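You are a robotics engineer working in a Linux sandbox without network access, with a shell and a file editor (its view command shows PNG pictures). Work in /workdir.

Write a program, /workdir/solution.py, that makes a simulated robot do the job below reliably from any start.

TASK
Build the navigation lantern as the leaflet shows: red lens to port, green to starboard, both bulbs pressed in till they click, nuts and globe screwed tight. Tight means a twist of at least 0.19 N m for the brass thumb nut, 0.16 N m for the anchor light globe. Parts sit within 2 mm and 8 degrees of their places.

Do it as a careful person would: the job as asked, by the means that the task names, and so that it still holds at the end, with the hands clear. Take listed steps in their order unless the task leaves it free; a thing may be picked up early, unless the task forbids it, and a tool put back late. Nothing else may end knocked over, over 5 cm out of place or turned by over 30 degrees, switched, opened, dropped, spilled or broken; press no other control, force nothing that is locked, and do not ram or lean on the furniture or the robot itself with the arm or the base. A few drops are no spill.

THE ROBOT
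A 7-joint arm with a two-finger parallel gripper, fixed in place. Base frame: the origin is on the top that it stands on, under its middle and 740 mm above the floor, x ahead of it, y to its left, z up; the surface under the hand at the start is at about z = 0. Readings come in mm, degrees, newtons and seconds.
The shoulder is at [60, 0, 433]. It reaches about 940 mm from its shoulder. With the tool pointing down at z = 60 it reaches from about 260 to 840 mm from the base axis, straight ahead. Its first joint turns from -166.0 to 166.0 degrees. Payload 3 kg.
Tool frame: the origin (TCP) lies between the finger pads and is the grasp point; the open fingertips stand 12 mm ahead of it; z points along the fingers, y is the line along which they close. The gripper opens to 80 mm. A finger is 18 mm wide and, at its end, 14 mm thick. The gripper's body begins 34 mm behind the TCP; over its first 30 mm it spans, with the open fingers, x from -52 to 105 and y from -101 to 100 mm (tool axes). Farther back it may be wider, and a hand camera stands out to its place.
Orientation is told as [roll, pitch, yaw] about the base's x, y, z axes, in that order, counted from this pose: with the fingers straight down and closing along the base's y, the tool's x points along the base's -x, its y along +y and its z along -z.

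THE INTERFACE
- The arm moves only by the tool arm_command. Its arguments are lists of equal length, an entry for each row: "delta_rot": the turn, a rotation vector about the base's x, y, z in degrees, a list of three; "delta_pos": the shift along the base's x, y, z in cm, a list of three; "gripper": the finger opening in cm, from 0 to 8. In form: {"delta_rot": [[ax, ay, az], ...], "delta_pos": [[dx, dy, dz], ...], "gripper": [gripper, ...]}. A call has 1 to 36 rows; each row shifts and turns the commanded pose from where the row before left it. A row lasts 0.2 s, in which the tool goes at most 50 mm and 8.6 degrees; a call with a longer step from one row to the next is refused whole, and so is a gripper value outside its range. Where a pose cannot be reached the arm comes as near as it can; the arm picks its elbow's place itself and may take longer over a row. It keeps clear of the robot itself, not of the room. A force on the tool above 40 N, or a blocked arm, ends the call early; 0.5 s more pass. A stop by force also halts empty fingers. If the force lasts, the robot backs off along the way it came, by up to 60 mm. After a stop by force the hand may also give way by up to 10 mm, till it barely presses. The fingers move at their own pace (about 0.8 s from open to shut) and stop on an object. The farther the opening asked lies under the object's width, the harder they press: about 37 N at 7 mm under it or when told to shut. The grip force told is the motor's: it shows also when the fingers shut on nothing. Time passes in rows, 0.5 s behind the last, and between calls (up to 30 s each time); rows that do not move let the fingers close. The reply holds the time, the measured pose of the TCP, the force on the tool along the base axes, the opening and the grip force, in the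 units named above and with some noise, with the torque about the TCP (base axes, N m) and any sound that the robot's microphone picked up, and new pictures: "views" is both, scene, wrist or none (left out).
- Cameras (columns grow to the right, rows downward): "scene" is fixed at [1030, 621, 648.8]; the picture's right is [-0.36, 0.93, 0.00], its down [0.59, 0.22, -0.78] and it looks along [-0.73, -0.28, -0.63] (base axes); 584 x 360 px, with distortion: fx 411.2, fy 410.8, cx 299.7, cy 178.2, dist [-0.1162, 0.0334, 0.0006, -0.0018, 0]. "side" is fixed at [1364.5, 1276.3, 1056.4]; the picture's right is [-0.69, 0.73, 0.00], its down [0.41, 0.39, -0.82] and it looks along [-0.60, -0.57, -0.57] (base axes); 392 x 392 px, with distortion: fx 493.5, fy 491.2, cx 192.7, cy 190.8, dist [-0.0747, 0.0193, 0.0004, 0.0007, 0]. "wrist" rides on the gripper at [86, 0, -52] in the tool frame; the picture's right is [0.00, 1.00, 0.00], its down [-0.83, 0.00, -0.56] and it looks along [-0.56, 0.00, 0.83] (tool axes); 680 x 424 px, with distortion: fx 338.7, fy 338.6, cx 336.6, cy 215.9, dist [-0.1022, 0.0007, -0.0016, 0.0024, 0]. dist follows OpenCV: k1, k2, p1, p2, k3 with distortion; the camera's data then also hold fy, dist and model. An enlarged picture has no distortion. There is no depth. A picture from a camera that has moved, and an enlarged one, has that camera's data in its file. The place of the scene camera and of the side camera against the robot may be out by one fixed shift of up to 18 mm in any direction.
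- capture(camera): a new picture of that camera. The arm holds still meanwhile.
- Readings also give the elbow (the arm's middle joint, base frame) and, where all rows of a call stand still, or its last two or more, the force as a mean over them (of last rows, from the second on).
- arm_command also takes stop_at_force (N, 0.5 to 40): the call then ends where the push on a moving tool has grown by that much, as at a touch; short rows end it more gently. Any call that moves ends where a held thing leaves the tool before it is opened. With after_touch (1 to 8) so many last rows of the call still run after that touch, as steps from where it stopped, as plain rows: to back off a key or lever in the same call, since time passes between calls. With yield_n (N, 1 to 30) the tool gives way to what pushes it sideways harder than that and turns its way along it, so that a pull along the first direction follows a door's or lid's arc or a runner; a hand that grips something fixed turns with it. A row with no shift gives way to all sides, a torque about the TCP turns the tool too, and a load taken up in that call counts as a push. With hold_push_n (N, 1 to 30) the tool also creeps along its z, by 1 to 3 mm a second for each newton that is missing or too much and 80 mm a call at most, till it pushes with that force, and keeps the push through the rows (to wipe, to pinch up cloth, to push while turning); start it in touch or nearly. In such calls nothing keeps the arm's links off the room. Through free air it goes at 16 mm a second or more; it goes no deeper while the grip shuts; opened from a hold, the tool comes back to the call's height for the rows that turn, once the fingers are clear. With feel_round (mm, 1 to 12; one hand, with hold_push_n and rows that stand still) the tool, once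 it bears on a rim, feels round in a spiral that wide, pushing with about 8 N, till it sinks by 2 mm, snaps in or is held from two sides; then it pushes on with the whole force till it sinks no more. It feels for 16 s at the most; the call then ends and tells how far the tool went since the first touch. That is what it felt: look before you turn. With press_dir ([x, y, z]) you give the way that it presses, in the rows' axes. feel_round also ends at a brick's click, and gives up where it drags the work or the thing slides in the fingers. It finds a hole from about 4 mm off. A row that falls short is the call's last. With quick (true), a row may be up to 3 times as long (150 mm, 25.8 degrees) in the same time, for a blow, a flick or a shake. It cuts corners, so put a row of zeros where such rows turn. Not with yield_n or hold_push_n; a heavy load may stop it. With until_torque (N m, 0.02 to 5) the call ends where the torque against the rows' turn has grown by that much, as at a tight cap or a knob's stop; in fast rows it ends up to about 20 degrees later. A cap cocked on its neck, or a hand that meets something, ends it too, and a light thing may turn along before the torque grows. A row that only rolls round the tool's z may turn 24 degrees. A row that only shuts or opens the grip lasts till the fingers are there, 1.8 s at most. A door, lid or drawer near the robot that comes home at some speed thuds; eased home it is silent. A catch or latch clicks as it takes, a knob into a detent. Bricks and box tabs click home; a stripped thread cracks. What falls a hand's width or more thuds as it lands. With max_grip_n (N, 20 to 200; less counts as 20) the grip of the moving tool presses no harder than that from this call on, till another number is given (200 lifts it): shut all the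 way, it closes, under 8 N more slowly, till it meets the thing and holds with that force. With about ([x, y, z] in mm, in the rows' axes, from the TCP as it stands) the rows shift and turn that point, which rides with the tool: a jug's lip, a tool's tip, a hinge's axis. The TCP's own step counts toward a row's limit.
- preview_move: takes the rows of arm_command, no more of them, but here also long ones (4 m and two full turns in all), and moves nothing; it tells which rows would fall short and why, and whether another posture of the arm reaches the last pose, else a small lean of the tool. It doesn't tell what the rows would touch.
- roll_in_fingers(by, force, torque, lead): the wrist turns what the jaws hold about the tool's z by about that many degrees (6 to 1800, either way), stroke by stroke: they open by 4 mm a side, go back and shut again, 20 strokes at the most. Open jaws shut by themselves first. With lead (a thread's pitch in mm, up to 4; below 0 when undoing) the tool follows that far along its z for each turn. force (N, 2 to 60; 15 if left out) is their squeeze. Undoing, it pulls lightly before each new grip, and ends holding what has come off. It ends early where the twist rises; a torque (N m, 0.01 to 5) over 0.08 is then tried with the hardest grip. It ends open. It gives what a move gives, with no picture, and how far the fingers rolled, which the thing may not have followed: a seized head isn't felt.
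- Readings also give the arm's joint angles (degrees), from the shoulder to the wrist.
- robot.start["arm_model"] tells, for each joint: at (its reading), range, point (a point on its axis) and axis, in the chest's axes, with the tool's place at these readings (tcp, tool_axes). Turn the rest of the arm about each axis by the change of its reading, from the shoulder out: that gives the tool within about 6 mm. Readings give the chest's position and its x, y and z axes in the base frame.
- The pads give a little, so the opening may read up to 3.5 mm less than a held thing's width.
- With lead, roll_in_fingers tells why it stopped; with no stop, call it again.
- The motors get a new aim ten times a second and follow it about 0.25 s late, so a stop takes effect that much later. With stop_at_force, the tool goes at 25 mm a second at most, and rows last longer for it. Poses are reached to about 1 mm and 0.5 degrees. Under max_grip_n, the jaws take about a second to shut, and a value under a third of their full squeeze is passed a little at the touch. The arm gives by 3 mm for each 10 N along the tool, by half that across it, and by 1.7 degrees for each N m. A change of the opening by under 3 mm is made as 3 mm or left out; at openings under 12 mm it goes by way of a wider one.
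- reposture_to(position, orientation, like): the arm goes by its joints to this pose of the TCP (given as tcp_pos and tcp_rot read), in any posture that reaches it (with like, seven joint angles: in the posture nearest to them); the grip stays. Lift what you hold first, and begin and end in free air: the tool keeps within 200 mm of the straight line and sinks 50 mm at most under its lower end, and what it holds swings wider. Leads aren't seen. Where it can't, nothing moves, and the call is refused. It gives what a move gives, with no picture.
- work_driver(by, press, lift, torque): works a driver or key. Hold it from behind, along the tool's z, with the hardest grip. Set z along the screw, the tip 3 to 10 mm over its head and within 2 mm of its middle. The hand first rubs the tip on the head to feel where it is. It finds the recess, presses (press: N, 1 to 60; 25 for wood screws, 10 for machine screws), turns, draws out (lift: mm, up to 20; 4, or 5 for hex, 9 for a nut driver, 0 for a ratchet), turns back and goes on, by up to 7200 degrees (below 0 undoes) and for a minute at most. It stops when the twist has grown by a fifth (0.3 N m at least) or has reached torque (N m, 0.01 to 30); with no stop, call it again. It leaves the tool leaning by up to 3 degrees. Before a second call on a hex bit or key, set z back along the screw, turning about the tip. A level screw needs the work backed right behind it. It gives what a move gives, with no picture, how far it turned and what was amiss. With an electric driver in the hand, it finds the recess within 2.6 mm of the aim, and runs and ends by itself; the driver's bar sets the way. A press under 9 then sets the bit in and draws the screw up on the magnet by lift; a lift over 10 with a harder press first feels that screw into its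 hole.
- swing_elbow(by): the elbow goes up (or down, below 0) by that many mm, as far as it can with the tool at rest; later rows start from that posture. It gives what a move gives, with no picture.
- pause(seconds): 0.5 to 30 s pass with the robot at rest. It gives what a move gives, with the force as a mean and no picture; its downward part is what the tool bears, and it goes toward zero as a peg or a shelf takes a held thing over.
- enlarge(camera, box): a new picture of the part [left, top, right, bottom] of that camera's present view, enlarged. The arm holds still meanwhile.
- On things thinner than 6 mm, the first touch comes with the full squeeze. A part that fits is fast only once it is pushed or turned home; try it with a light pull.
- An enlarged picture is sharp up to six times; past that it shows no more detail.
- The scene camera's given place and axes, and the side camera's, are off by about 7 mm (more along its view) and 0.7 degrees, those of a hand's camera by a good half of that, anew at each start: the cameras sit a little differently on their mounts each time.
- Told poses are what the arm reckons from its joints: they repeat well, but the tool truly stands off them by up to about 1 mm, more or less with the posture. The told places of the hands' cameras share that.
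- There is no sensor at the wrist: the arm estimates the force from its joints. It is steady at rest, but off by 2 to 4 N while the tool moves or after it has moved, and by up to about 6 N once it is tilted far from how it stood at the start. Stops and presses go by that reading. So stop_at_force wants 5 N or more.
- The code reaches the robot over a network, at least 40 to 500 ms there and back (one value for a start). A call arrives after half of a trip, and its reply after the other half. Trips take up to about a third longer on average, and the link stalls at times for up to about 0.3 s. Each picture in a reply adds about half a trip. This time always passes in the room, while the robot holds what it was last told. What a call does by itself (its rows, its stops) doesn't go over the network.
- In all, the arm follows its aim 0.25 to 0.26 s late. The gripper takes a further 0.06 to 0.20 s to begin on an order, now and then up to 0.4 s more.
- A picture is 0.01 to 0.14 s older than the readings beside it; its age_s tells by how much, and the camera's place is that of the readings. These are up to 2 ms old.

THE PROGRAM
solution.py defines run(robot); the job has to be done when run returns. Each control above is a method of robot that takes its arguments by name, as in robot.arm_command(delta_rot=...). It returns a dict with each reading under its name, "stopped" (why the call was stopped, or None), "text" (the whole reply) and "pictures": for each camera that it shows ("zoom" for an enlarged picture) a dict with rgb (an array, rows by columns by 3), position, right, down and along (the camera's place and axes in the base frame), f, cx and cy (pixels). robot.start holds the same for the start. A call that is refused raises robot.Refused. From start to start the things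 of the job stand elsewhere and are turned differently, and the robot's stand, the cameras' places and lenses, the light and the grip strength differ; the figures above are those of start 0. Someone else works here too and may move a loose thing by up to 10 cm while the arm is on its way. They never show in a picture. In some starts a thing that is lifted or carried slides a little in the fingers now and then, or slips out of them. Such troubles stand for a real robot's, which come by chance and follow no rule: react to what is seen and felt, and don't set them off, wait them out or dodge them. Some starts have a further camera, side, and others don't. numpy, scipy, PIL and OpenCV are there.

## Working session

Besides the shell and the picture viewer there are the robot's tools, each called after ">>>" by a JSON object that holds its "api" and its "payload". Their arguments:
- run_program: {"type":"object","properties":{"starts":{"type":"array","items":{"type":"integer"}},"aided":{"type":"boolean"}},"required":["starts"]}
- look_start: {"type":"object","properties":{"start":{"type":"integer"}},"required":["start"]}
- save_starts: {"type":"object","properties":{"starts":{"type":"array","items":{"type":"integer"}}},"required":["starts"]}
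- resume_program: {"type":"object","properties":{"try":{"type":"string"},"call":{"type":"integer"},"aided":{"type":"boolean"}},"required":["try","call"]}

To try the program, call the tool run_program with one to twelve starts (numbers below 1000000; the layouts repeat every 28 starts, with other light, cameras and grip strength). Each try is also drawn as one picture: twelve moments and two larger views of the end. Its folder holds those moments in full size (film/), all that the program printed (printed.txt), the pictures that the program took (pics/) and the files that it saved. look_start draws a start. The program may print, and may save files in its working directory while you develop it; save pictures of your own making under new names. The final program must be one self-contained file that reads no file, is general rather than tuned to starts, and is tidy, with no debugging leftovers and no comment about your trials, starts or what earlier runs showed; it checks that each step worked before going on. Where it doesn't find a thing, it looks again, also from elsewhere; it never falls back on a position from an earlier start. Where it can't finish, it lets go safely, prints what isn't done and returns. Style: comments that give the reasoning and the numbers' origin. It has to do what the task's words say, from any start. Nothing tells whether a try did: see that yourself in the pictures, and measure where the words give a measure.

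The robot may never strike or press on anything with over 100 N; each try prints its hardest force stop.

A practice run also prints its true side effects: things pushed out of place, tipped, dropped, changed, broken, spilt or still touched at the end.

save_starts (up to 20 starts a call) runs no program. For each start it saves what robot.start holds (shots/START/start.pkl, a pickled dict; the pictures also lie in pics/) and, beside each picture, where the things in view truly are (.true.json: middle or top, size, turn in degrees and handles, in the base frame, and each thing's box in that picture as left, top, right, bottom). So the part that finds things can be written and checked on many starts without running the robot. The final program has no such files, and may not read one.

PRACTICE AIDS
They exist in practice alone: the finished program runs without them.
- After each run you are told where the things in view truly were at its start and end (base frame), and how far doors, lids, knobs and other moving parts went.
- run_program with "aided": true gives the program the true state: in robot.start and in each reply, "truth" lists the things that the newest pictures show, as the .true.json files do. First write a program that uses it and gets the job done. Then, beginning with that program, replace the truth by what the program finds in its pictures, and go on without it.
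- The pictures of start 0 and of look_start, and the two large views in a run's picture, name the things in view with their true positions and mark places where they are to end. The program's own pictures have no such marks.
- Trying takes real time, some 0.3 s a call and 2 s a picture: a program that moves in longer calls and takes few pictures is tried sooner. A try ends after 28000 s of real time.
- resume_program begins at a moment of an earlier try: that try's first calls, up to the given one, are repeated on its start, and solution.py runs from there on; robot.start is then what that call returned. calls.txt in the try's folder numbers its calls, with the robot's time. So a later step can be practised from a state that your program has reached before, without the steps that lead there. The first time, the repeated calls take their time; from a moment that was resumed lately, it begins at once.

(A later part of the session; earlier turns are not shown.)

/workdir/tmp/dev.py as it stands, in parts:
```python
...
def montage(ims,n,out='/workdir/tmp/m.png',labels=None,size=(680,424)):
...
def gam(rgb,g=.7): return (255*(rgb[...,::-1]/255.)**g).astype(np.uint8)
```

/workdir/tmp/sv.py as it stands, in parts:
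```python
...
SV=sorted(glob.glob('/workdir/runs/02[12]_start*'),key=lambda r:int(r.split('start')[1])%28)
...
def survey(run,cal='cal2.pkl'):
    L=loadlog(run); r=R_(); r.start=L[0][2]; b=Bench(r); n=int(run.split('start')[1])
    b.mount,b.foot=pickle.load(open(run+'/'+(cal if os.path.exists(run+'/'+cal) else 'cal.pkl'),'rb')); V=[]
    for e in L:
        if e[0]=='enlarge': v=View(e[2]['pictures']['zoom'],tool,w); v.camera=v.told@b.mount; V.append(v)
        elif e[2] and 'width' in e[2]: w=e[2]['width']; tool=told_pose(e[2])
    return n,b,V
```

```bash
cd /workdir && cat src/60_bench.py src/dev_log.py build.py tmp/dev.py tmp/truth.py tmp/sv.py tmp/sv1.py
```

```text
# ---------------------------------------------------------------------------------------------
# Getting about and looking
# ---------------------------------------------------------------------------------------------

class Part:
    def __init__(self, kind, T):
        self.kind, self.T, self.mounted = kind, T, False

    def middle(self):
        return carry(self.T, self.kind.shape.middle)


def about(point, v):
    """The small motion v with its turn about this point."""
    return pose(point) @ twist(v) @ pose(-np.asarray(point))


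class Bench:
    """What is known of the table, with the means to move over it and to look at it."""

    def __init__(self, robot):
        self.robot, self.arm = robot, Arm(robot)
        self.chain = self.arm.chain
        self.wide = View(robot.start["pictures"]["wrist"])
        self.on_tool = inv(self.arm.tool) @ self.wide.told
        self.mount = pose()  # how the hand's camera truly sits, against its told place
        self.foot, self.fixed, self.parts = None, [], []

    def ground(self, without=None):
        loose = [carry(p.T, p.kind.shape.triangles) for p in self.parts if p is not without]
        return Ground(self.foot, self.fixed + loose)

    def travel(self, T, q, ground, load=None):
        arm = self.arm
        up, q, down = find_way(self.chain, ground, [arm.aim, T], [arm.joints, q], arm.width, load)
        if not (arm.along(up) and arm.jump(down[0], q) and arm.along(down)):
            raise Trouble(f"stopped on the way: {arm.stopped}")

    def look(self, points=None):
        """An enlarged picture from the hand, of all that it sees or round these points."""
        box = np.r_[0, 0, self.wide.size]
        if points is not None:
            uv = self.wide.pixels(carry(inv(self.arm.tool @ self.on_tool @ self.mount), points))
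            half = self.wide.size / 2 * np.clip((np.ptp(uv, axis=0) / self.wide.size).max(), 0.2, 1)
            middle = np.clip((uv.min(0) + uv.max(0)) / 2, half, self.wide.size - half)
            box = np.r_[middle - half, middle + half]
        reply = self.robot.enlarge(camera="wrist", box=box.round().astype(int).tolist())
        view = View(reply["pictures"]["zoom"], self.arm.tool, self.arm.width)
        view.camera = view.told @ self.mount
        return view

    def hand_in(self, view):
        """The fingers as something that hides what lies behind them."""
        return fingers(view.width), inv(self.on_tool @ self.mount)

    def viewpoints(self, ground, target, distance, leans=(0, 15, 34)):
        """Tool poses that aim the camera at the target, with their costs and postures."""
        camera = self.on_tool @ self.mount
        turns = [turn(Z, yaw) @ FINGERS_DOWN @ turn(Y, lean) @ turn(X, roll)
                 for yaw in range(0, 360, 15) for lean in leans for roll in (0, -20, 20)]
        T = np.array([pose(target - R @ carry(camera, [0, 0, distance]), R) for R in turns])
        cost, q = rate(self.chain, ground, raised(T, -20), 80)
        q, room = self.chain.solve(T, q)
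        eyes = (T @ camera)[:, :3, 3]
        sight = target + unit(eyes - target)[:, None] * np.arange(45, distance, 5)[:, None]
        cost += 3 * (ground.height(sight, 7) > sight[..., 2]).any(1)
        cost += np.abs(q - self.arm.joints).max(1) / 60
        return T, np.where(room > 2, cost, np.inf), q

    def foot_sightings(self, view, place, blockers=()):
        """The foot's plate and labels in a view; place(x) is the foot in the camera's frame."""
        here = inv(view.camera) @ self.foot
        blockers = [self.hand_in(view), (FOOT, here), (POSTS, here), *blockers]
        return [Sighting(view, shape, place, blockers) for shape in (PLATE, LABELS)]

    def calibrate(self, views, reach):
        """Finds the foot and the camera's true seat on the hand together, from several sides."""
        foot = self.foot
        sightings = [s for v in views for s in self.foot_sightings(
            v, lambda x, v=v: inv(v.told @ twist(x[:6])) @ foot @ twist(x[6:]))]
        # The camera is off by about 4 mm and 0.4 degrees; the foot stands flat on the table.
        x = settle(sightings, [5, 5, 5, 0.6, 0.6, 0.6, 20, 20, 0.7, 0.05, 0.05, 5], reach,
                   np.r_[untwist(self.mount), np.zeros(6)],
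                   lambda x: np.array([(foot @ twist(x[6:]))[2, 3] / 0.5]))
        self.mount, self.foot = twist(x[:6]), foot @ twist(x[6:])
        for v in views:
            v.camera = v.told @ self.mount
        return np.average([s.support for s in sightings], weights=[s.seen for s in sightings])

    def fit(self, views, shape, T, spread, reach, blockers=(), prior=None):
        """A shape's pose near T in these views, and the share of its outline that they bear out.

        spread is in the base's axes; blockers are shapes, with their poses, that may hide it.
        """
        middle = carry(T, shape.middle)
        sightings = [Sighting(v, shape, lambda x, v=v: inv(v.camera) @ about(middle, x) @ T,
                              [self.hand_in(v)] + [(s, inv(v.camera) @ U) for s, U in blockers])
                     for v in views]
        x = settle(sightings, spread, reach, prior=prior and (lambda x: prior(about(middle, x) @ T)))
        seen = sum(s.seen for s in sightings)
        return about(middle, x) @ T, sum(s.support * s.seen for s in sightings) / max(seen, 60)
import pickle, time, traceback
np.set_printoptions(precision=2, suppress=True, linewidth=200)
class Spy:
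    """dev only: records all calls"""
    def __init__(self, robot):
        self._r = robot; self.start = robot.start; self.Refused = robot.Refused; self.log = [('start', {}, robot.start)]
        self._f = open('trace.txt', 'w'); self._p = open('log.pkl', 'wb'); pickle.dump(self.log[0], self._p); self.n = 0
    def say(self, *a):
        print('   #', *a, file=self._f, flush=True)
    def __getattr__(self, name):
        fn = getattr(self._r, name)
        def call(**kw):
            self.n += 1
            short = {k: v for k, v in kw.items() if k not in ('delta_pos', 'delta_rot', 'gripper', 'like')}
            for k in ('position', 'orientation', 'box'):
                if k in short: short[k] = np.round(short[k], 1).tolist()
            if 'delta_pos' in kw:
                short = dict(n=len(kw['gripper']), d=np.round(np.sum(kw['delta_pos'], 0) * 10, 1).tolist(), r=np.round(np.sum(kw['delta_rot'], 0), 1).tolist(), g=round(kw['gripper'][-1] * 10, 1), **short)
            try: r = fn(**kw)
            except Exception as e:
                print(self.n, name, short, 'REFUSED', e, file=self._f, flush=True); pickle.dump((name, kw, None), self._p); raise
            known = ('time', 'tcp_pos', 'tcp_rot', 'wrist_force', 'wrist_torque', 'width', 'grasp_force', 'joint angles', 'elbow', 'chest position', 'chest axes', 'text', 'pictures', 'truth', 'stopped', "joints allow a turn about the tool's z of")
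            extra = [l for l in r['text'].split('\n') if l.split(':')[0] not in known and not l.startswith(('zoom', 'wrist', 'scene', 'side', 'picture'))]
            s = ''
            if 'tcp_pos' in r and name not in ('enlarge', 'capture'): s = 't%.0f p%s r%s F%s M%s w%s g%s' % (r['time'], r['tcp_pos'], r['tcp_rot'], r['wrist_force'], r['wrist_torque'], r['width'], r['grasp_force'])
            print(self.n, name, str(short).replace("'", '').replace(', ', ','), '->', s.replace(', ', ','), r['stopped'] or '', ' | '.join(extra), file=self._f, flush=True)
            r2 = dict(r)
            if 'pictures' in r2: r2['pictures'] = {k: dict(v, rgb=cv2.imencode('.png', v['rgb'])[1]) for k, v in r2['pictures'].items()}
            pickle.dump((name, kw, r2), self._p); self._p.flush()
            return r
        return call
import sys,glob
main=sys.argv[1] if len(sys.argv)>1 else None
files=sorted(glob.glob('/workdir/src/[0-8]*.py'))
if main in (None,'dev'): files.append('/workdir/src/90_run.py')
if main: files.append('/workdir/src/dev_log.py')
if main and main!='dev': files.append(main)
open('/workdir/solution.py','w').write('\n\n\n'.join(open(f).read().strip('\n') for f in files)+'\n')
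print(len(open('/workdir/solution.py').read().split('\n')),'lines')
import pickle,sys,glob,time
for f in sorted(glob.glob('/workdir/src/[0-8]*.py')): exec(compile(open(f).read(),f,'exec'))
np.set_printoptions(precision=2,suppress=True,linewidth=170)
def overlay(view,items,gam=0.6,up=1):
    im=(255*(view.rgb/255.)**gam).astype(np.uint8)[...,::-1].copy()
    if up>1: im=cv2.resize(im,None,fx=up,fy=up,interpolation=cv2.INTER_CUBIC)
    for shape,Tc in items:
        try: P,al,rim=visible_edges(view,shape,Tc,count=500)
        except Exception as e: print(e); continue
        uv=(view.pixels(carry(Tc,P))+.5)*up-.5
        for (u,v),r in zip(uv,rim): im[min(int(round(v)),im.shape[0]-1),min(int(round(u)),im.shape[1]-1)]=(0,0,255) if r else (255,255,0)
    return im
def montage(ims,n,out='/workdir/tmp/m.png',labels=None,size=(680,424)):
    cs=[]
    for i,im in enumerate(ims):
        s=min(size[0]/im.shape[1],size[1]/im.shape[0])
        if abs(s-1)>.01: im=cv2.resize(im,(int(im.shape[1]*s),int(im.shape[0]*s)),interpolation=cv2.INTER_AREA if s<1 else cv2.INTER_CUBIC)
        c=np.zeros((size[1],size[0],3),np.uint8); c[:im.shape[0],:im.shape[1]]=im[:size[1],:size[0]]
        if labels: cv2.putText(c,str(labels[i]),(4,14),0,0.45,(255,0,255),1)
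        cs.append(c)
    while len(cs)%n: cs.append(np.zeros_like(cs[0]))
    cv2.imwrite(out,np.vstack([np.hstack(cs[i:i+n]) for i in range(0,len(cs),n)]))
def loadlog(run):
    import os
    if not os.path.exists(run): run=sorted(glob.glob('/workdir/runs/*'+run+'*'))[-1]
    out=[]
    with open(run+'/log.pkl','rb') as f:
        while True:
            try: e=pickle.load(f)
            except Exception: break
            if e[2] and e[0]!='start':
                for v in e[2].get('pictures',{}).values(): v['rgb']=cv2.imdecode(v['rgb'],1)
            out.append(e)
    return out
def gam(rgb,g=.7): return (255*(rgb[...,::-1]/255.)**g).astype(np.uint8)
import json, glob
KIND={'large lantern bulb':LARGE_BULB,'small lantern bulb':SMALL_BULB,'red side lens':RED_LENS,'green side lens':GREEN_LENS,'white stern lens':STERN_LENS,'light screen':LIGHT_SCREEN,'lantern deck':LANTERN_DECK,'brass thumb nut':THUMB_NUT,'anchor light globe':ANCHOR_GLOBE}
def truth_of(n):
    out=[]
    for f in sorted(glob.glob(f'/workdir/shots/{n%28}/pics/*.true.json')):
        for t in json.load(open(f))['things']:
            if not any(o['name']==t['name'] and o['centre']==t['centre'] for o in out): out.append(t)
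    return out
def true_pose(t):
    k=KIND[t['name']]; x,y,z=t['centre']; lv=9 if t['foot_top_z'][0]>4 else 0
    if t['tilt']>60:
        if 'bulb' in t['name']: return k.resting(1,x,y,9,t['yaw']-90)
        return k.resting(1,x,y,lv,t['yaw'])
    return k.resting(0,x,y,lv,t['yaw']+(90 if 'deck' in t['name'] else 0))
def true_world(things):
    f=[t for t in things if t['name']=='lantern foot']
    if f: foot=pose([*f[0]['centre'][:2],0],turn(Z,f[0]['yaw']+90))
    else: f=[t for t in things if t['name']=='lantern deck']; foot=pose([*f[0]['centre'][:2],0],turn(Z,f[0]['yaw']+90))@pose([-49,200,0])
    l=[t for t in things if t['name']=='lantern leaflet']
    true_world.leaf=pose([*l[0]['centre'][:2],0],turn(Z,l[0]['yaw']+90))@pose([-96.5,0,0]) if l else foot@pose([172,0,0])
    return foot,[(KIND[t['name']],true_pose(t)) for t in things if t['name'] in KIND]
def wedge(x0,y0,y1): return [f for k in range(28) for f in block(x0+5*k,x0+200,y0,y1,0,min(268,10*k+10))]
def statics(foot):
    s=[block(*BOARD,0,BOARD_TOP),block(-85,85,-100,100,0,PLATE_TOP),FOOT.faces,SOCKET.faces,POSTS.faces]
    return [carry(foot,Shape(f).triangles) for f in s]+[Shape(STAND).triangles,carry(true_world.leaf,Shape(wedge(-3,-213,213)).triangles)]
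def seats_for(kind,foot,i=0):
    spin=lambda T:[T@pose(R=turn(Z,a)) for a in range(0,360,15)]
    S={LARGE_BULB:spin(pose([0,0,FLOOR])),SMALL_BULB:spin(pose([0,0,DECK_SEAT+4])),LIGHT_SCREEN:[SLOTS[1+i%2]],RED_LENS:[pose([0,0,FLOOR],turn(Z,SECTOR/2))],GREEN_LENS:[pose([0,0,FLOOR],turn(Z,-SECTOR/2))],STERN_LENS:[pose([0,0,FLOOR],turn(Z,180))],LANTERN_DECK:[pose([0,0,DECK_SEAT])],THUMB_NUT:spin(shifted(STUDS[i%3],[0,0,DECK_SEAT+4])),ANCHOR_GLOBE:spin(pose([0,0,DECK_SEAT+4]))}[kind]
    return foot@np.array(S)
ORDER=[LARGE_BULB,LIGHT_SCREEN,LIGHT_SCREEN,RED_LENS,GREEN_LENS,STERN_LENS,LANTERN_DECK,THUMB_NUT,THUMB_NUT,THUMB_NUT,SMALL_BULB,ANCHOR_GLOBE]
exec(open('/workdir/tmp/dev.py').read()); exec(open('/workdir/tmp/truth.py').read())
import os
SV=sorted(glob.glob('/workdir/runs/02[12]_start*'),key=lambda r:int(r.split('start')[1])%28)
class R_: pass
def survey(run,cal='cal2.pkl'):
    L=loadlog(run); r=R_(); r.start=L[0][2]; b=Bench(r); n=int(run.split('start')[1])
    b.mount,b.foot=pickle.load(open(run+'/'+(cal if os.path.exists(run+'/'+cal) else 'cal.pkl'),'rb')); V=[]
    for e in L:
        if e[0]=='enlarge': v=View(e[2]['pictures']['zoom'],tool,w); v.camera=v.told@b.mount; V.append(v)
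        elif e[2] and 'width' in e[2]: w=e[2]['width']; tool=told_pose(e[2])
    return n,b,V
def aim_at(b,g,target,d,leans,extra=None):
    T,c,q=b.viewpoints(g,target,d,leans)
    if extra: c=c+extra(T)
    i=c.argmin(); assert c[i]<np.inf; b.travel(T[i],q[i],g); return b.look()
def run(robot):
    robot=Spy(robot); b=Bench(robot); arm=b.arm
    sc,b.foot=find_foot(View(robot.start['pictures']['scene']))
    b.fixed=[carry(b.foot,Shape(block(-600,600,-800,800,0,270)).triangles)]
    v=aim_at(b,b.ground(),carry(b.foot,[60,0,20]),500,(15,34)); sc2,b.foot=find_foot(v); s0=b.calibrate([v],14)
    s=[block(*BOARD,0,70),block(-85,85,-100,100,0,STUD_TOP)]
    b.fixed=[carry(b.foot,Shape(f).triangles) for f in s]+[Shape(STAND).triangles,carry(b.foot@pose([160,0,0]),leaflet_wedge(60).triangles)]
    g=b.ground(); views=[v]
    for leans,d in (((34,),260),((0,),220),((0,),220),((0,),220)):
        views.append(aim_at(b,g,carry(b.foot,[0,0,30]),d,leans,lambda T:sum(10*(np.array([angle(t[:3,1],u.tool[:3,1]) for t in T])<70) for u in views[1:])))
    s1=b.calibrate(views[1:],12); print('%.2f %.2f %.2f %.2f'%(sc,sc2,s0,s1),untwist(b.mount),untwist(b.foot)[[0,1,2,5]])
    for y in (270,-270):
        aim_at(b,g,carry(b.foot,[-50,y,20]),340,(15,34))
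    pickle.dump((b.mount,b.foot),open('cal.pkl','wb'))
```

```bash
cd /workdir && cat tmp/t1.py tmp/t1e.py tmp/t1b.py tmp/plan1.py tmp/col2.py tmp/leaf1.py; ls runs
```

```text
START=20
import os,json
exec(open('/workdir/tmp/truth.py').read())
def save(b,name):
    st=dict(mount=b.mount,foot=b.foot,fixed=b.fixed,parts=[(p.kind.name,p.T,p.mounted) for p in b.parts],on_tool=b.on_tool,aim=b.arm.aim,opening=b.arm.opening)
    pickle.dump(st,open(f'/workdir/tmp/st_{name}.pkl','wb')); print('saved',name,'call',b.robot.n); b.robot.say('STATE',name)
def load(robot,name):
    s0=pickle.load(open(f'/workdir/shots/{START}/start.pkl','rb')); now=robot.start; robot.start=s0
    b=Bench(robot); b.arm.note(now); st=pickle.load(open(f'/workdir/tmp/st_{name}.pkl','rb')); K={k.name:k for k in KIND.values()}
    b.mount,b.foot,b.fixed,b.on_tool,b.arm.aim,b.arm.opening=[st[k] for k in('mount','foot','fixed','on_tool','aim','opening')]
    for n,T,m in st['parts']: p=Part(K[n],T); p.mounted=m; b.parts.append(p)
    return b
def setup(robot):
    b=Bench(robot); b.foot,parts=true_world(truth_of(START)); b.parts=[Part(*p) for p in parts]; b.fixed=statics(b.foot)
    g=b.ground(); views=[]; used=[]
    for leans,d in (((34,),260),((0,),220),((0,),220),((0,),220)):
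        T,c,q=b.viewpoints(g,carry(b.foot,[0,0,30]),d,leans)
        for u in used: c=c+10*(np.array([angle(t[:3,1],u[:3,1]) for t in T])<70)
        i=c.argmin(); used.append(T[i]); b.travel(T[i],q[i],g); views.append(b.look())
    print('cal',b.calibrate(views,12),untwist(b.mount),untwist(b.foot)); b.fixed=statics(b.foot)
    return b
def others(b,part): return [(p.kind.shape,p.T) for p in b.parts if p is not part and np.linalg.norm(p.middle()-part.middle())<130]+[(FOOT,b.foot),(POSTS,b.foot)]
def snap(b,v,items,name):
    snap.n=getattr(snap,'n',0)+1
    cv2.imwrite('o%02d_%s.png'%(snap.n,name),overlay(v,[(s,inv(v.camera)@T) for s,T in items]))
def overlay(view,items,gam=0.6):
    im=(255*(view.rgb/255.)**gam).astype(np.uint8)[...,::-1].copy()
    for shape,Tc in items:
        P,al,rim=visible_edges(view,shape,Tc,count=300)
        for (u,v),r in zip(view.pixels(carry(Tc,P)),rim): im[int(round(v)),int(round(u))]=(0,0,255) if r else (255,255,0)
    return im
def take(b,part,seats):
    arm=b.arm; kind=part.kind
    if kind.rest_of(part.T) and not getattr(part,'seen',0):
        g=b.ground(); T,c,q=b.viewpoints(g,part.middle(),200); i=c.argmin(); b.travel(T[i],q[i],g); v=b.look(part.middle()+np.array([[a,c,0] for a in(-45,45) for c in (-45,45)]))
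        fits=[b.fit([v],kind.shape,about(part.middle(),[0,0,0,0,0,a])@part.T,[3,3,.4,.05,.05,15],6,others(b,part)) for a in range(0,360,30)]
        part.T,sup=max(fits,key=lambda f:f[1]); print('found',sup); part.seen=1; part.T=kind.levelled(part.T)
    g=b.ground(part); m=choose_carry(b.chain,g,b.foot,kind,part.T,seats)
    hover=shifted(part.T@m.grasp,[0,0,55]); q=b.chain.solve(hover,m.pick_q)[0][0]
    b.travel(hover,q,b.ground()); arm.grip(opening_for(m.width))
    v=b.look(carry(part.T,kind.shape.middle)+np.array([[a,c,0] for a in(-45,45) for c in (-45,45)]))
    T,sup=b.fit([v],kind.shape,part.T,[3,3,.4,.05,.05,.01 if kind.turned and kind.rest_of(part.T)==0 else 5],7 if kind.rest_of(part.T) else 4,others(b,part))
    print(kind.name,'pick fit %.2f'%sup,untwist(T@inv(part.T))[3:],(T-part.T)[:3,3],'w',m.width,'final',m.final); snap(b,v,[(kind.shape,T)],'pick')
    T=part.T=kind.levelled(T); tool=T@m.grasp
    arm.line(shifted(tool,[0,0,25])); arm.line(tool,6,stop_at_force=8)
    arm.grip(0,max_grip_n=30); print('  grip',arm.width,arm.reply['grasp_force']); assert arm.width>m.width-4
    arm.line(shifted(tool,[0,0,30]),15)
    return m,g
def inhand(b,part,G,v,bl=()):
    T0=v.told@inv(b.on_tool)@inv(G); R=T0[:3,:3]@G[:3,:3]; tool=T0@G
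    sh=part.kind.shape
    s=Sighting(v,sh,lambda x: inv(v.camera)@tool@twist(x)@inv(G),[b.hand_in(v)]+[(s,inv(v.camera)@U) for s,U in bl])
    x=settle([s],[2,.5,1,.3,2,.01 if part.kind.turned and G[2,2]<-.99 else 1],3)
    print('  in hand %.2f'%s.support,x)
    return tool@twist(x)@inv(G)
def put(b,part,m,g):
    arm=b.arm; kind=part.kind; load=carry(inv(m.grasp),kind.cloud[::4])
    tool=m.target@m.grasp
    top=max(g.height(carry(m.target,kind.cloud),14).max(),m.target[2,3]+5) if m.final else m.target[2,3]
    rise=top+14-m.target[2,3]
    hover=shifted(tool,[0,0,rise]); b.travel(hover,b.chain.solve(hover,m.put_q)[0][0],g,load)
    v=b.look(); T=inhand(b,part,m.grasp,v); target=m.target; items=[(kind.shape,T)]
    if m.final:
        S=b.foot_sightings(v,lambda x: inv(v.camera)@b.foot@twist(x),[(kind.shape,inv(v.camera)@T)]+[(p.kind.shape,inv(v.camera)@p.T) for p in b.parts if p.mounted])
        x=settle(S,[1,1,.7,.1,.1,.2],2.5); F=b.foot@twist(x); print('  foot',x,[round(float(s.support),2) for s in S],[s.seen for s in S])
        target=F@inv(b.foot)@target; items+=[(PLATE,F),(LABELS,F),(POSTS,F),(SOCKET,F)]
    snap(b,v,items,'hand')
    G=inv(T)@arm.tool
    if kind.turned and kind.rest_of(target)==0:
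        R=(arm.aim@inv(G))[:3,:3]; a=np.cross(R[:,2],Z); target=pose(target[:3,3],turn(unit(a),angle(R[:,2],Z))@R)
    return target,G
def settle_at(arm,T):
    for k in range(4):
        arm.line(T,15); e=(arm.tool-T)[:3,3]
        if np.hypot(*e[:2])<.25: break
        arm.line(shifted(T,[0,0,4]))
    print('  settled',k,e)
def mount(b,kind,i=0,down=None):
    arm=b.arm; part=[p for p in b.parts if p.kind is kind and not p.mounted][0]; seats=seats_for(kind,b.foot,i)
    for _ in range(4):
        m,g=take(b,part,seats); target,G=put(b,part,m,g); tool=target@G
        if m.final: break
        arm.line(shifted(tool,[0,0,6])); arm.line(shifted(tool,[0,0,-3]),1.5,stop_at_force=5); print('  set down',bool(arm.stopped),(arm.tool-tool)[:3,3],arm.force)
        arm.rest(); arm.grip(release_for(m.width)); arm.line(shifted(arm.aim,[0,0,40]),15); part.T=kind.levelled(target)
    arm.line(pose([*tool[:2,3],arm.aim[2,3]],tool[:3,:3]))
    part.T=target; part.mounted=True
    return part,m,tool
def push(b,m,tool,entry,force=10,over=3):
    arm=b.arm
    settle_at(arm,shifted(tool,[0,0,entry+2]))
    arm.line(shifted(tool,[0,0,-over]),1.5,stop_at_force=force); print('  push',bool(arm.stopped),(arm.tool-tool)[:3,3],arm.force)
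    arm.rest(); print('  rest',(arm.tool-tool)[:3,3],arm.force)
def leave(b,m):
    arm=b.arm; arm.grip(release_for(m.width)); arm.line(shifted(arm.aim,[0,0,45]),15)
def feel(b,tool,r=2,f=8):
    arm=b.arm; arm.follow([arm.aim]*2,hold_push_n=f,feel_round=r); print('  feel',(arm.tool-tool)[:3,3],arm.force,arm.stopped)
def roll(b,**kw):
    arm=b.arm; r=b.robot.roll_in_fingers(**kw); arm.note(r); arm.aim=arm.tool; arm.opening=arm.width
    print('  roll',kw,'->',r.get('fingers rolled'),r.get('strokes'),r['stopped'],arm.heard,(inv(b.foot)@arm.tool)[:3,3],arm.width); return r
def gap(b,i):
    v=b.look(); D,s=b.fit([v],DECK,b.foot@pose([0,0,DECK_SEAT]),[1,1,1,1,1,.5],3)
    best=max([b.fit([v],NUT,b.foot@STUDS[i]@pose([0,0,z]),[1,1,3,.2,.2,.01],3) for z in (96,99,102,105)],key=lambda f:f[1])
    g=(inv(D)@best[0])[2,3]-4; print('  deck',untwist(inv(b.foot)@D),round(s,2),'nut',(inv(b.foot@STUDS[i])@best[0])[:3,3],round(best[1],2),'gap %.2f'%g); return g
def yawof(b,i,name='brass thumb nut'):
    r=b.robot.capture(camera='wrist'); p=carry(b.foot@STUDS[i],[0,0,100])
    t=min([t for t in r['truth'] if t['name']==name],key=lambda t:np.linalg.norm(t['centre']-p)); return t['yaw'],t['centre'][2]
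def spin(arm,by,step,**kw):
    n=int(abs(by)/step); return arm.follow([arm.aim@pose(R=turn(Z,by*k/n)) for k in range(1,n+1)],**kw)
exec(open('/workdir/tmp/t1.py').read())
def feel(b,tool,r=2,f=8):
    arm=b.arm; arm.follow([arm.aim]*2,hold_push_n=f,feel_round=r); print('  feel',(arm.tool-tool)[:3,3],arm.force,arm.stopped)
def roll(b,**kw):
    arm=b.arm; r=b.robot.roll_in_fingers(**kw); arm.note(r); arm.aim=arm.tool; arm.opening=arm.width
    print('  roll',kw,'->',r.get('fingers rolled'),r.get('strokes'),r['stopped'],arm.heard,(inv(b.foot)@arm.tool)[:3,3],arm.width); return r
def gap(b,i):
    v=b.look(); D,s=b.fit([v],DECK,b.foot@pose([0,0,DECK_SEAT]),[1,1,1,1,1,.5],3)
    best=max([b.fit([v],NUT,b.foot@STUDS[i]@pose([0,0,z]),[1,1,3,.2,.2,.01],3) for z in (96,99,102,105)],key=lambda f:f[1])
    g=(inv(D)@best[0])[2,3]-4; print('  deck',untwist(inv(b.foot)@D),round(s,2),'nut',(inv(b.foot@STUDS[i])@best[0])[:3,3],round(best[1],2),'gap %.2f'%g); return g
def run(robot):
    robot=Spy(robot); b=load(robot,'lens'); arm=b.arm
    part,m,tool=mount(b,LANTERN_DECK); push(b,m,tool,16,10); 
    if arm.tool[2,3]-tool[2,3]>2: feel(b,tool)
    leave(b,m); save(b,'deck'); tools=[]
    for i in range(3):
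        part,m,tool=mount(b,THUMB_NUT,i); push(b,m,tool,13,6)
        if arm.tool[2,3]-tool[2,3]>8: feel(b,tool)
        g=gap(b,i)
        for k in range(6):
            roll(b,by=float(min(720,(g-1.2)*360)),lead=1.0,force=15); g=gap(b,i)
            if g<1.45: break
        tools.append((arm.aim,arm.joints)); arm.line(raised(arm.aim,40))
    save(b,'nuts'); pickle.dump(tools,open('/workdir/tmp/st_nuttools.pkl','wb'))
    for torque in (0.08,0.25):
      for i in range(3):
        T=pose(carry(b.foot@STUDS[i],[0,0,DECK_SEAT+19.5]),turn(Z,heading(tools[i][0][:3,1])-90)@FINGERS_DOWN)
        b.travel(raised(T,40),b.chain.solve(raised(T,40))[0][0],b.ground()); arm.line(T,10)
        roll(b,by=720,lead=1.0,force=15,torque=torque); gap(b,i); arm.line(raised(arm.aim,40))
    save(b,'tight')
    part,m,tool=mount(b,SMALL_BULB); save(b,'smallhover'); push(b,m,tool,13,10); print(arm.heard)
    arm.line(raised(tool,-9),1.0,stop_at_force=30); print('press',(arm.tool-tool)[:3,3],arm.force,arm.heard,arm.stopped)
    leave(b,m); b.look(); save(b,'small')
    part,m,tool=mount(b,ANCHOR_GLOBE); save(b,'globehover'); push(b,m,tool,15,6); feel(b,tool); b.look()
    for k in range(4):
        r=roll(b,by=360,lead=2.0,force=15,torque=0.21); b.look()
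        if r['stopped']: break
    arm.line(raised(arm.aim,50)); b.look()
exec(open('/workdir/tmp/t1.py').read())
def probe(b,tool,entry,ax,ay,offs,depth=3):
    arm=b.arm; res=[]
    for d in offs:
        T=shifted(tool,d[0]*ax+d[1]*ay); T=about(T[:3,3],[0,0,0,0,0,d[2]])@T
        arm.line(raised(T,entry+6)); arm.line(raised(T,entry+1)); e=(arm.tool-tool)[:3,3]
        arm.line(raised(T,depth),1.2,stop_at_force=8); e2=(arm.tool-tool)[:3,3]
        res.append((e@ax,e@ay,d[2],e2[2],e2@ax,e2@ay))
        arm.line(raised(arm.aim,entry+4-e2[2]))
    return np.array(res)
def run(robot):
    robot=Spy(robot); b=load(robot,'bulb'); arm=b.arm
    for i,kind in enumerate([LIGHT_SCREEN,LIGHT_SCREEN,RED_LENS,GREEN_LENS,STERN_LENS]):
        part,m,tool=mount(b,kind,i)
        if i in (0,2):
            r=probe(b,tool,7.5,part.T[:3,0],part.T[:3,1],[(x,y,0) for x in (-1,-.5,0,.5,1) for y in (-1,-.5,0,.5,1)])
            pickle.dump(r,open(f'probe{i}.pkl','wb'))
            arm.line(raised(shifted(tool,-1.*part.T[:3,0]+1.*part.T[:3,1]),10))
            arm.follow([arm.aim]*2,hold_push_n=8,feel_round=2); print('feel',(arm.tool-tool)[:3,3],arm.force,arm.stopped)
        else: push(b,m,tool,8,10)
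        leave(b,m)
    b.look(); save(b,'lens')
    part,m,tool=mount(b,LANTERN_DECK); save(b,'deckhover'); push(b,m,tool,16,10); leave(b,m); b.look(); save(b,'deck')
exec(open('/workdir/tmp/dev.py').read()); exec(open('/workdir/tmp/truth.py').read())
for n in [int(a) for a in sys.argv[1:]]:
    s=pickle.load(open(f'/workdir/shots/{n}/start.pkl','rb')); chain=Chain(s)
    foot,parts=true_world(truth_of(n)); parts=[list(p)+[False] for p in parts]; st=statics(foot); out=[]; t0=time.time()
    for i,kind in enumerate(ORDER):
        c=[p for p in parts if p[0] is kind and not p[2]]
        if not c: out.append(kind.name+':missing'); continue
        p=c[0]; g=Ground(foot,st+[carry(o[1],o[0].shape.triangles) for o in parts if o is not p]); seats=seats_for(kind,foot,i)
        txt=''
        for _ in range(4):
            m=choose_carry(chain,g,foot,kind,p[1],seats)
            if m is None: txt+='FAIL%s'%carry(inv(foot)@p[1],kind.shape.middle).round(); break
            ta=angle((p[1]@m.grasp)[:3,2],-Z); tb=angle((m.target@m.grasp)[:3,2],-Z)
            if not(m.final and ta<1 and m.cost<3): txt+='(%d>%d w%d b%.0f c%.1f)'%(round(ta),round(tb),m.width,m.bite,m.cost)
            p[1]=m.target
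            if m.final: break
        p[1]=seats[0]; p[2]=True
        if txt: out.append(kind.name+txt)
    print(n,'%.0fs'%(time.time()-t0),' '.join(out),flush=True)
exec(open('/workdir/tmp/sv.py').read())
import collections
D=collections.defaultdict(list)
BS=Shape(block(*BOARD,8.9,9))
for run in SV:
    n,b,V=survey(run); F,parts=true_world(truth_of(n))
    for v in V[5:]+V[1:2]:
        hand=v.mask(*(lambda s,T:(s,v.camera@T))(*b.hand_in(v)))>0
        g=np.stack(np.meshgrid(np.arange(-180,131,10),np.arange(-410,411,10),[9]),-1).reshape(-1,3); g=g[(abs(g[:,0])>100)|(abs(g[:,1])>115)]
        uv=v.project(carry(b.foot,g)); uv=uv[v.within(uv)&(carry(inv(v.camera)@b.foot,g)[:,2]>20)]
        c=np.log(v.smooth+4); ref=np.median(v.sample(uv[None],c)[0],0); D['ref'].append(np.exp(ref)[None]); c=c-ref
        f=np.dstack([c[...,0]-c[...,1],c[...,2]-c[...,1],c[...,1]])
        D['board'].append(v.sample(uv[None],f)[0])
        g=np.stack(np.meshgrid(np.arange(-330,-200,10),np.arange(-100,400,10),[0]),-1).reshape(-1,3); uv=v.project(carry(b.foot,g)); uv=uv[v.within(uv)]
        if len(uv): D['table'].append(v.sample(uv[None],f)[0])
        for k,T in parts:
            if k.rest_of(T): continue
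            m=(cv2.erode(v.mask(k.shape,T),np.ones((4,4)))>0)&~hand; D[k.name].append(f[m][::3])
        for x,y in ((100,180),(75,-320)):
            m=(cv2.erode(v.mask(Shape(lathe([(14,16),(14,17),(8,17),(8,16)])),b.foot@pose([x,y,0])),np.ones((2,2)))>0)&~hand; D['wood'].append(f[m])
print(np.vstack(D.pop('ref')).round()[::3].tolist())
im=np.zeros((900,1400,3),np.uint8); cols={'board':(90,160,160),'table':(40,90,160),'screen':(120,120,120),'red lens':(0,0,255),'green lens':(0,255,0),'stern lens':(255,255,255),'deck':(255,0,255),'nut':(0,255,255),'globe':(255,128,0),'wood':(128,180,255),'small bulb':(255,0,0)}
for k,l in D.items():
    f=np.vstack(l); print(k,np.percentile(f,[5,25,50,75,95],axis=0).T.round(2).tolist())
    f=f[np.random.permutation(len(f))[:3000]]
    for a,bb,l_ in f:
        cv2.circle(im,(int(300+a*300),int(450-bb*400)),0,cols[k],-1); cv2.circle(im,(int(1200+l_*220),int(450-bb*400)),0,cols[k],-1)
cv2.line(im,(300,0),(300,900),(60,60,60)); cv2.line(im,(1200,0),(1200,900),(60,60,60)); cv2.line(im,(0,450),(1400,450),(60,60,60))
cv2.imwrite('/workdir/tmp/m.png',im)
exec(open('/workdir/tmp/sv.py').read()); exec(open('/workdir/tmp/geo.py').read().split('\n',1)[1])
def build(w,top,lean,z0): return [Shape(moved(prism([(0,z0),(.1,z0),(.1+lean*.01*top,top),(lean*.01*top,top)],-w,w),pose(R=turn(X,90))))]
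for run in [SV[i] for i in (2,5,10)]:
    n,b,V=survey(run); true_world(truth_of(n))
    ims=fitgeo(build,'w top lean z0',[210,265,51,0],[1,5,5,2],[(v,inv(v.camera)) for v in V],true_world.leaf,[4,2,.5,.05,.05,.5],reach=10); print(untwist(true_world.leaf))
montage([ims[0],ims[1],ims[5],ims[6]],2)
002_start1
004_start2
005_start2
006_start26
007_start18
007_start26
008_start20
009_start20
010_start20
011_start20
012_start20
013_start20
014_start20
015_start20
016_start20
017_start20
018_start20
019_start20
020_start20
021_start16
021_start26
021_start7
021_start9
022_start28
022_start30
022_start31
022_start33
022_start41
022_start42
022_start43
022_start46
022_start47
022_start49
```

```bash
cd /workdir && cat > tmp/b.py <<'E'
exec(open('/workdir/tmp/sv.py').read())
ims=[];lab=[]
for run in SV[:6]:
    n,b,V=survey(run)
    for v in (V[0],V[5],V[6]): ims.append(gam(v.rgb,.8)); lab.append(n)
print(V[0].size,V[0].f)
montage(ims,3,labels=lab,size=(560,350))
E
python tmp/b.py; cat runs/022_start28/printed.txt; head -c 1500 runs/022_start28/trace.txt; sed -n 1,30p tmp/all.txt
```

```text
[680 423] [248.3 248.3]
0.85 0.88 1.00 0.97 [ 6.23  2.22 -4.31  0.3  -0.25  0.46] [394.44 280.27  -0.79 -89.96]
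1 reposture_to {position: [348.1,286.6,419.6],orientation: [0.0,15.0,-60.0]} -> t5 p[348.2,286.2,419.4] r[-0.2,15.3,-60.0] F[0.8,2.4,-0.7] M[-0.17,0.14,-0.06] w80.0 g0.0  
2 enlarge {camera: wrist,box: [0,0,680,424]} ->   0.73 times; it has an f, cx and cy of its own
3 reposture_to {position: [412.0,243.0,193.9],orientation: [-0.0,34.0,-60.0]} -> t10 p[412.1,242.6,194.0] r[0.0,34.0,-60.0] F[1.1,0.7,0.3] M[-0.16,0.1,0.05] w80.0 g0.0  
4 enlarge {camera: wrist,box: [0,0,680,424]} ->   0.73 times; it has an f, cx and cy of its own
5 reposture_to {position: [358.1,270.0,156.0],orientation: [0.0,0.0,15.0]} -> t12 p[357.5,270.1,156.2] r[0.0,-0.1,15.0] F[2.0,0.1,0.8] M[0.0,0.34,-0.18] w80.0 g0.0  
6 enlarge {camera: wrist,box: [0,0,680,424]} ->   0.73 times; it has an f, cx and cy of its own
7 reposture_to {position: [391.9,244.5,156.0],orientation: [0.0,0.0,90.0]} -> t15 p[392.1,244.8,155.5] r[-0.2,0.1,90.2] F[0.4,-0.7,-0.7] M[0.08,0.0,-0.1] w80.0 g0.0  
8 enlarge {camera: wrist,box: [0,0,680,424]} ->   0.73 times; it has an f, cx and cy of its own
9 reposture_to {position: [425.3,270.6,156.0],orientation: [0.0,0.0,165.0]} -> t18 p[425.5,270.5,155.6] r[0.1,-0.2,164.9] F[-0.4,-0.7,-0.5] M[0.05,-0.14,-0.09] w80.0 g0.0  
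10 enlarge {camera: wrist,box: [0,0,680,424]} ->   0.73 times; it has an f, cx and cy of its own
11 reposture_to {position: [702.2,345.3,263.6],orientation: [0.0,15.0,-165.0]} -> t21 p[701.7,345.3,263.3] r[0.0,15.0,-165.3] F[0.0,-1.9,0.0] M[0.2,0.06,0.01] w80.0 g0.1  0 [203.9, 443.2, 274.9] [0.0, -0.1, -0.1] [71.3, 1.1, 0.8, 143.5, -0.2, 35.4, 72.3] ['scene', 'wrist', 'side'] [1030.   621.   648.8]
     anchor light globe [13.0, 364.0, 37.0] [54.0, 54.0, 56.0] -106.0 0 r=364
     brass thumb nut [92.0, 408.0, 17.0] [25.0, 25.0, 15.0] 131.0 0 r=418
     brass thumb nut [166.0, 343.0, 17.0] [25.0, 25.0, 15.0] 10.0 0 r=381
     brass thumb nut [261.0, 379.0, 17.0] [25.0, 25.0, 15.0] -147.0 0 r=460
     green side lens [501.0, 441.0, 32.0] [15.0, 58.0, 45.0] -69.0 0 r=667
     lantern deck [195.0, 231.0, 18.0] [120.0, 113.0, 18.0] 180.0 0 r=302
     lantern foot [395.0, 280.0, 58.0] [200.0, 170.0, 98.0] 180.0 0 r=484
     lantern kit board [395.0, 305.0, 9.0] [840.0, 330.0, 17.0] 180.0 0 r=499
     large lantern bulb [426.0, 162.0, 21.0] [24.0, 24.0, 40.0] 0.0 90 r=456
     light screen [323.0, 419.0, 32.0] [27.0, 16.0, 46.0] 44.0 0 r=529
     light screen [545.0, 281.0, 32.0] [27.0, 16.0, 46.0] -17.0 0 r=613
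     red side lens [690.0, 367.0, 32.0] [15.0, 58.0, 45.0] 104.0 0 r=782
     small lantern bulb [236.0, 324.0, 18.0] [18.0, 18.0, 38.0] -94.0 90 r=401
     white stern lens [700.0, 300.0, 32.0] [21.0, 68.0, 45.0] -71.0 0 r=762
1 [-215.0, -386.1, 266.4] [0.0, 0.0, 0.0] [-124.3, 3.4, -1.1, 142.2, 0.1, 34.4, -125.5] ['scene', 'wrist', 'side'] [ 735.9 -579.   824.1]
     anchor light globe [-133.0, -170.0, 37.0] [54.0, 54.0, 56.0] -99.0 0 r=216
     brass thumb nut [-122.0, -267.0, 17.0] [25.0, 25.0, 15.0] -104.0 0 r=294
     brass thumb nut [21.0, -259.0, 17.0] [25.0, 25.0, 15.0] -50.0 0 r=260
     brass thumb nut [74.0, -339.0, 17.0] [25.0, 25.0, 15.0] -140.0 0 r=347
     green side lens [284.0, -802.0, 32.0] [15.0, 58.0, 45.0] -144.0 0 r=851
     lantern deck [-123.0, -398.0, 18.0] [120.0, 113.0, 18.0] 135.0 0 r=417
     lantern foot [53.0, -506.0, 58.0] [200.0, 170.0, 98.0] 135.0 0 r=509
     lantern kit board [71.0, -488.0, 9.0] [840.0, 330.0, 17.0] 135.0 0 r=493
     lantern leaflet [-153.0, -691.0, 133.0] [420.0, 193.0, 265.0] 135.0 0 r=708
     large lantern bulb [67.0, -690.0, 21.0] [24.0, 24.0, 40.0] 25.0 90 r=693
     light screen [-6.0, -620.0, 32.0] [27.0, 16.0, 46.0] 80.0 0 r=620
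     light screen [176.0, -470.0, 32.0] [27.0, 16.0, 46.0] -18.0 0 r=502
     red side lens [261.0, -666.0, 32.0] [15.0, 58.0, 45.0] 27.0 0 r=715
     small lantern bulb [-51.0, -311.0, 18.0] [18.0, 18.0, 38.0] -130.0 90 r=315
```

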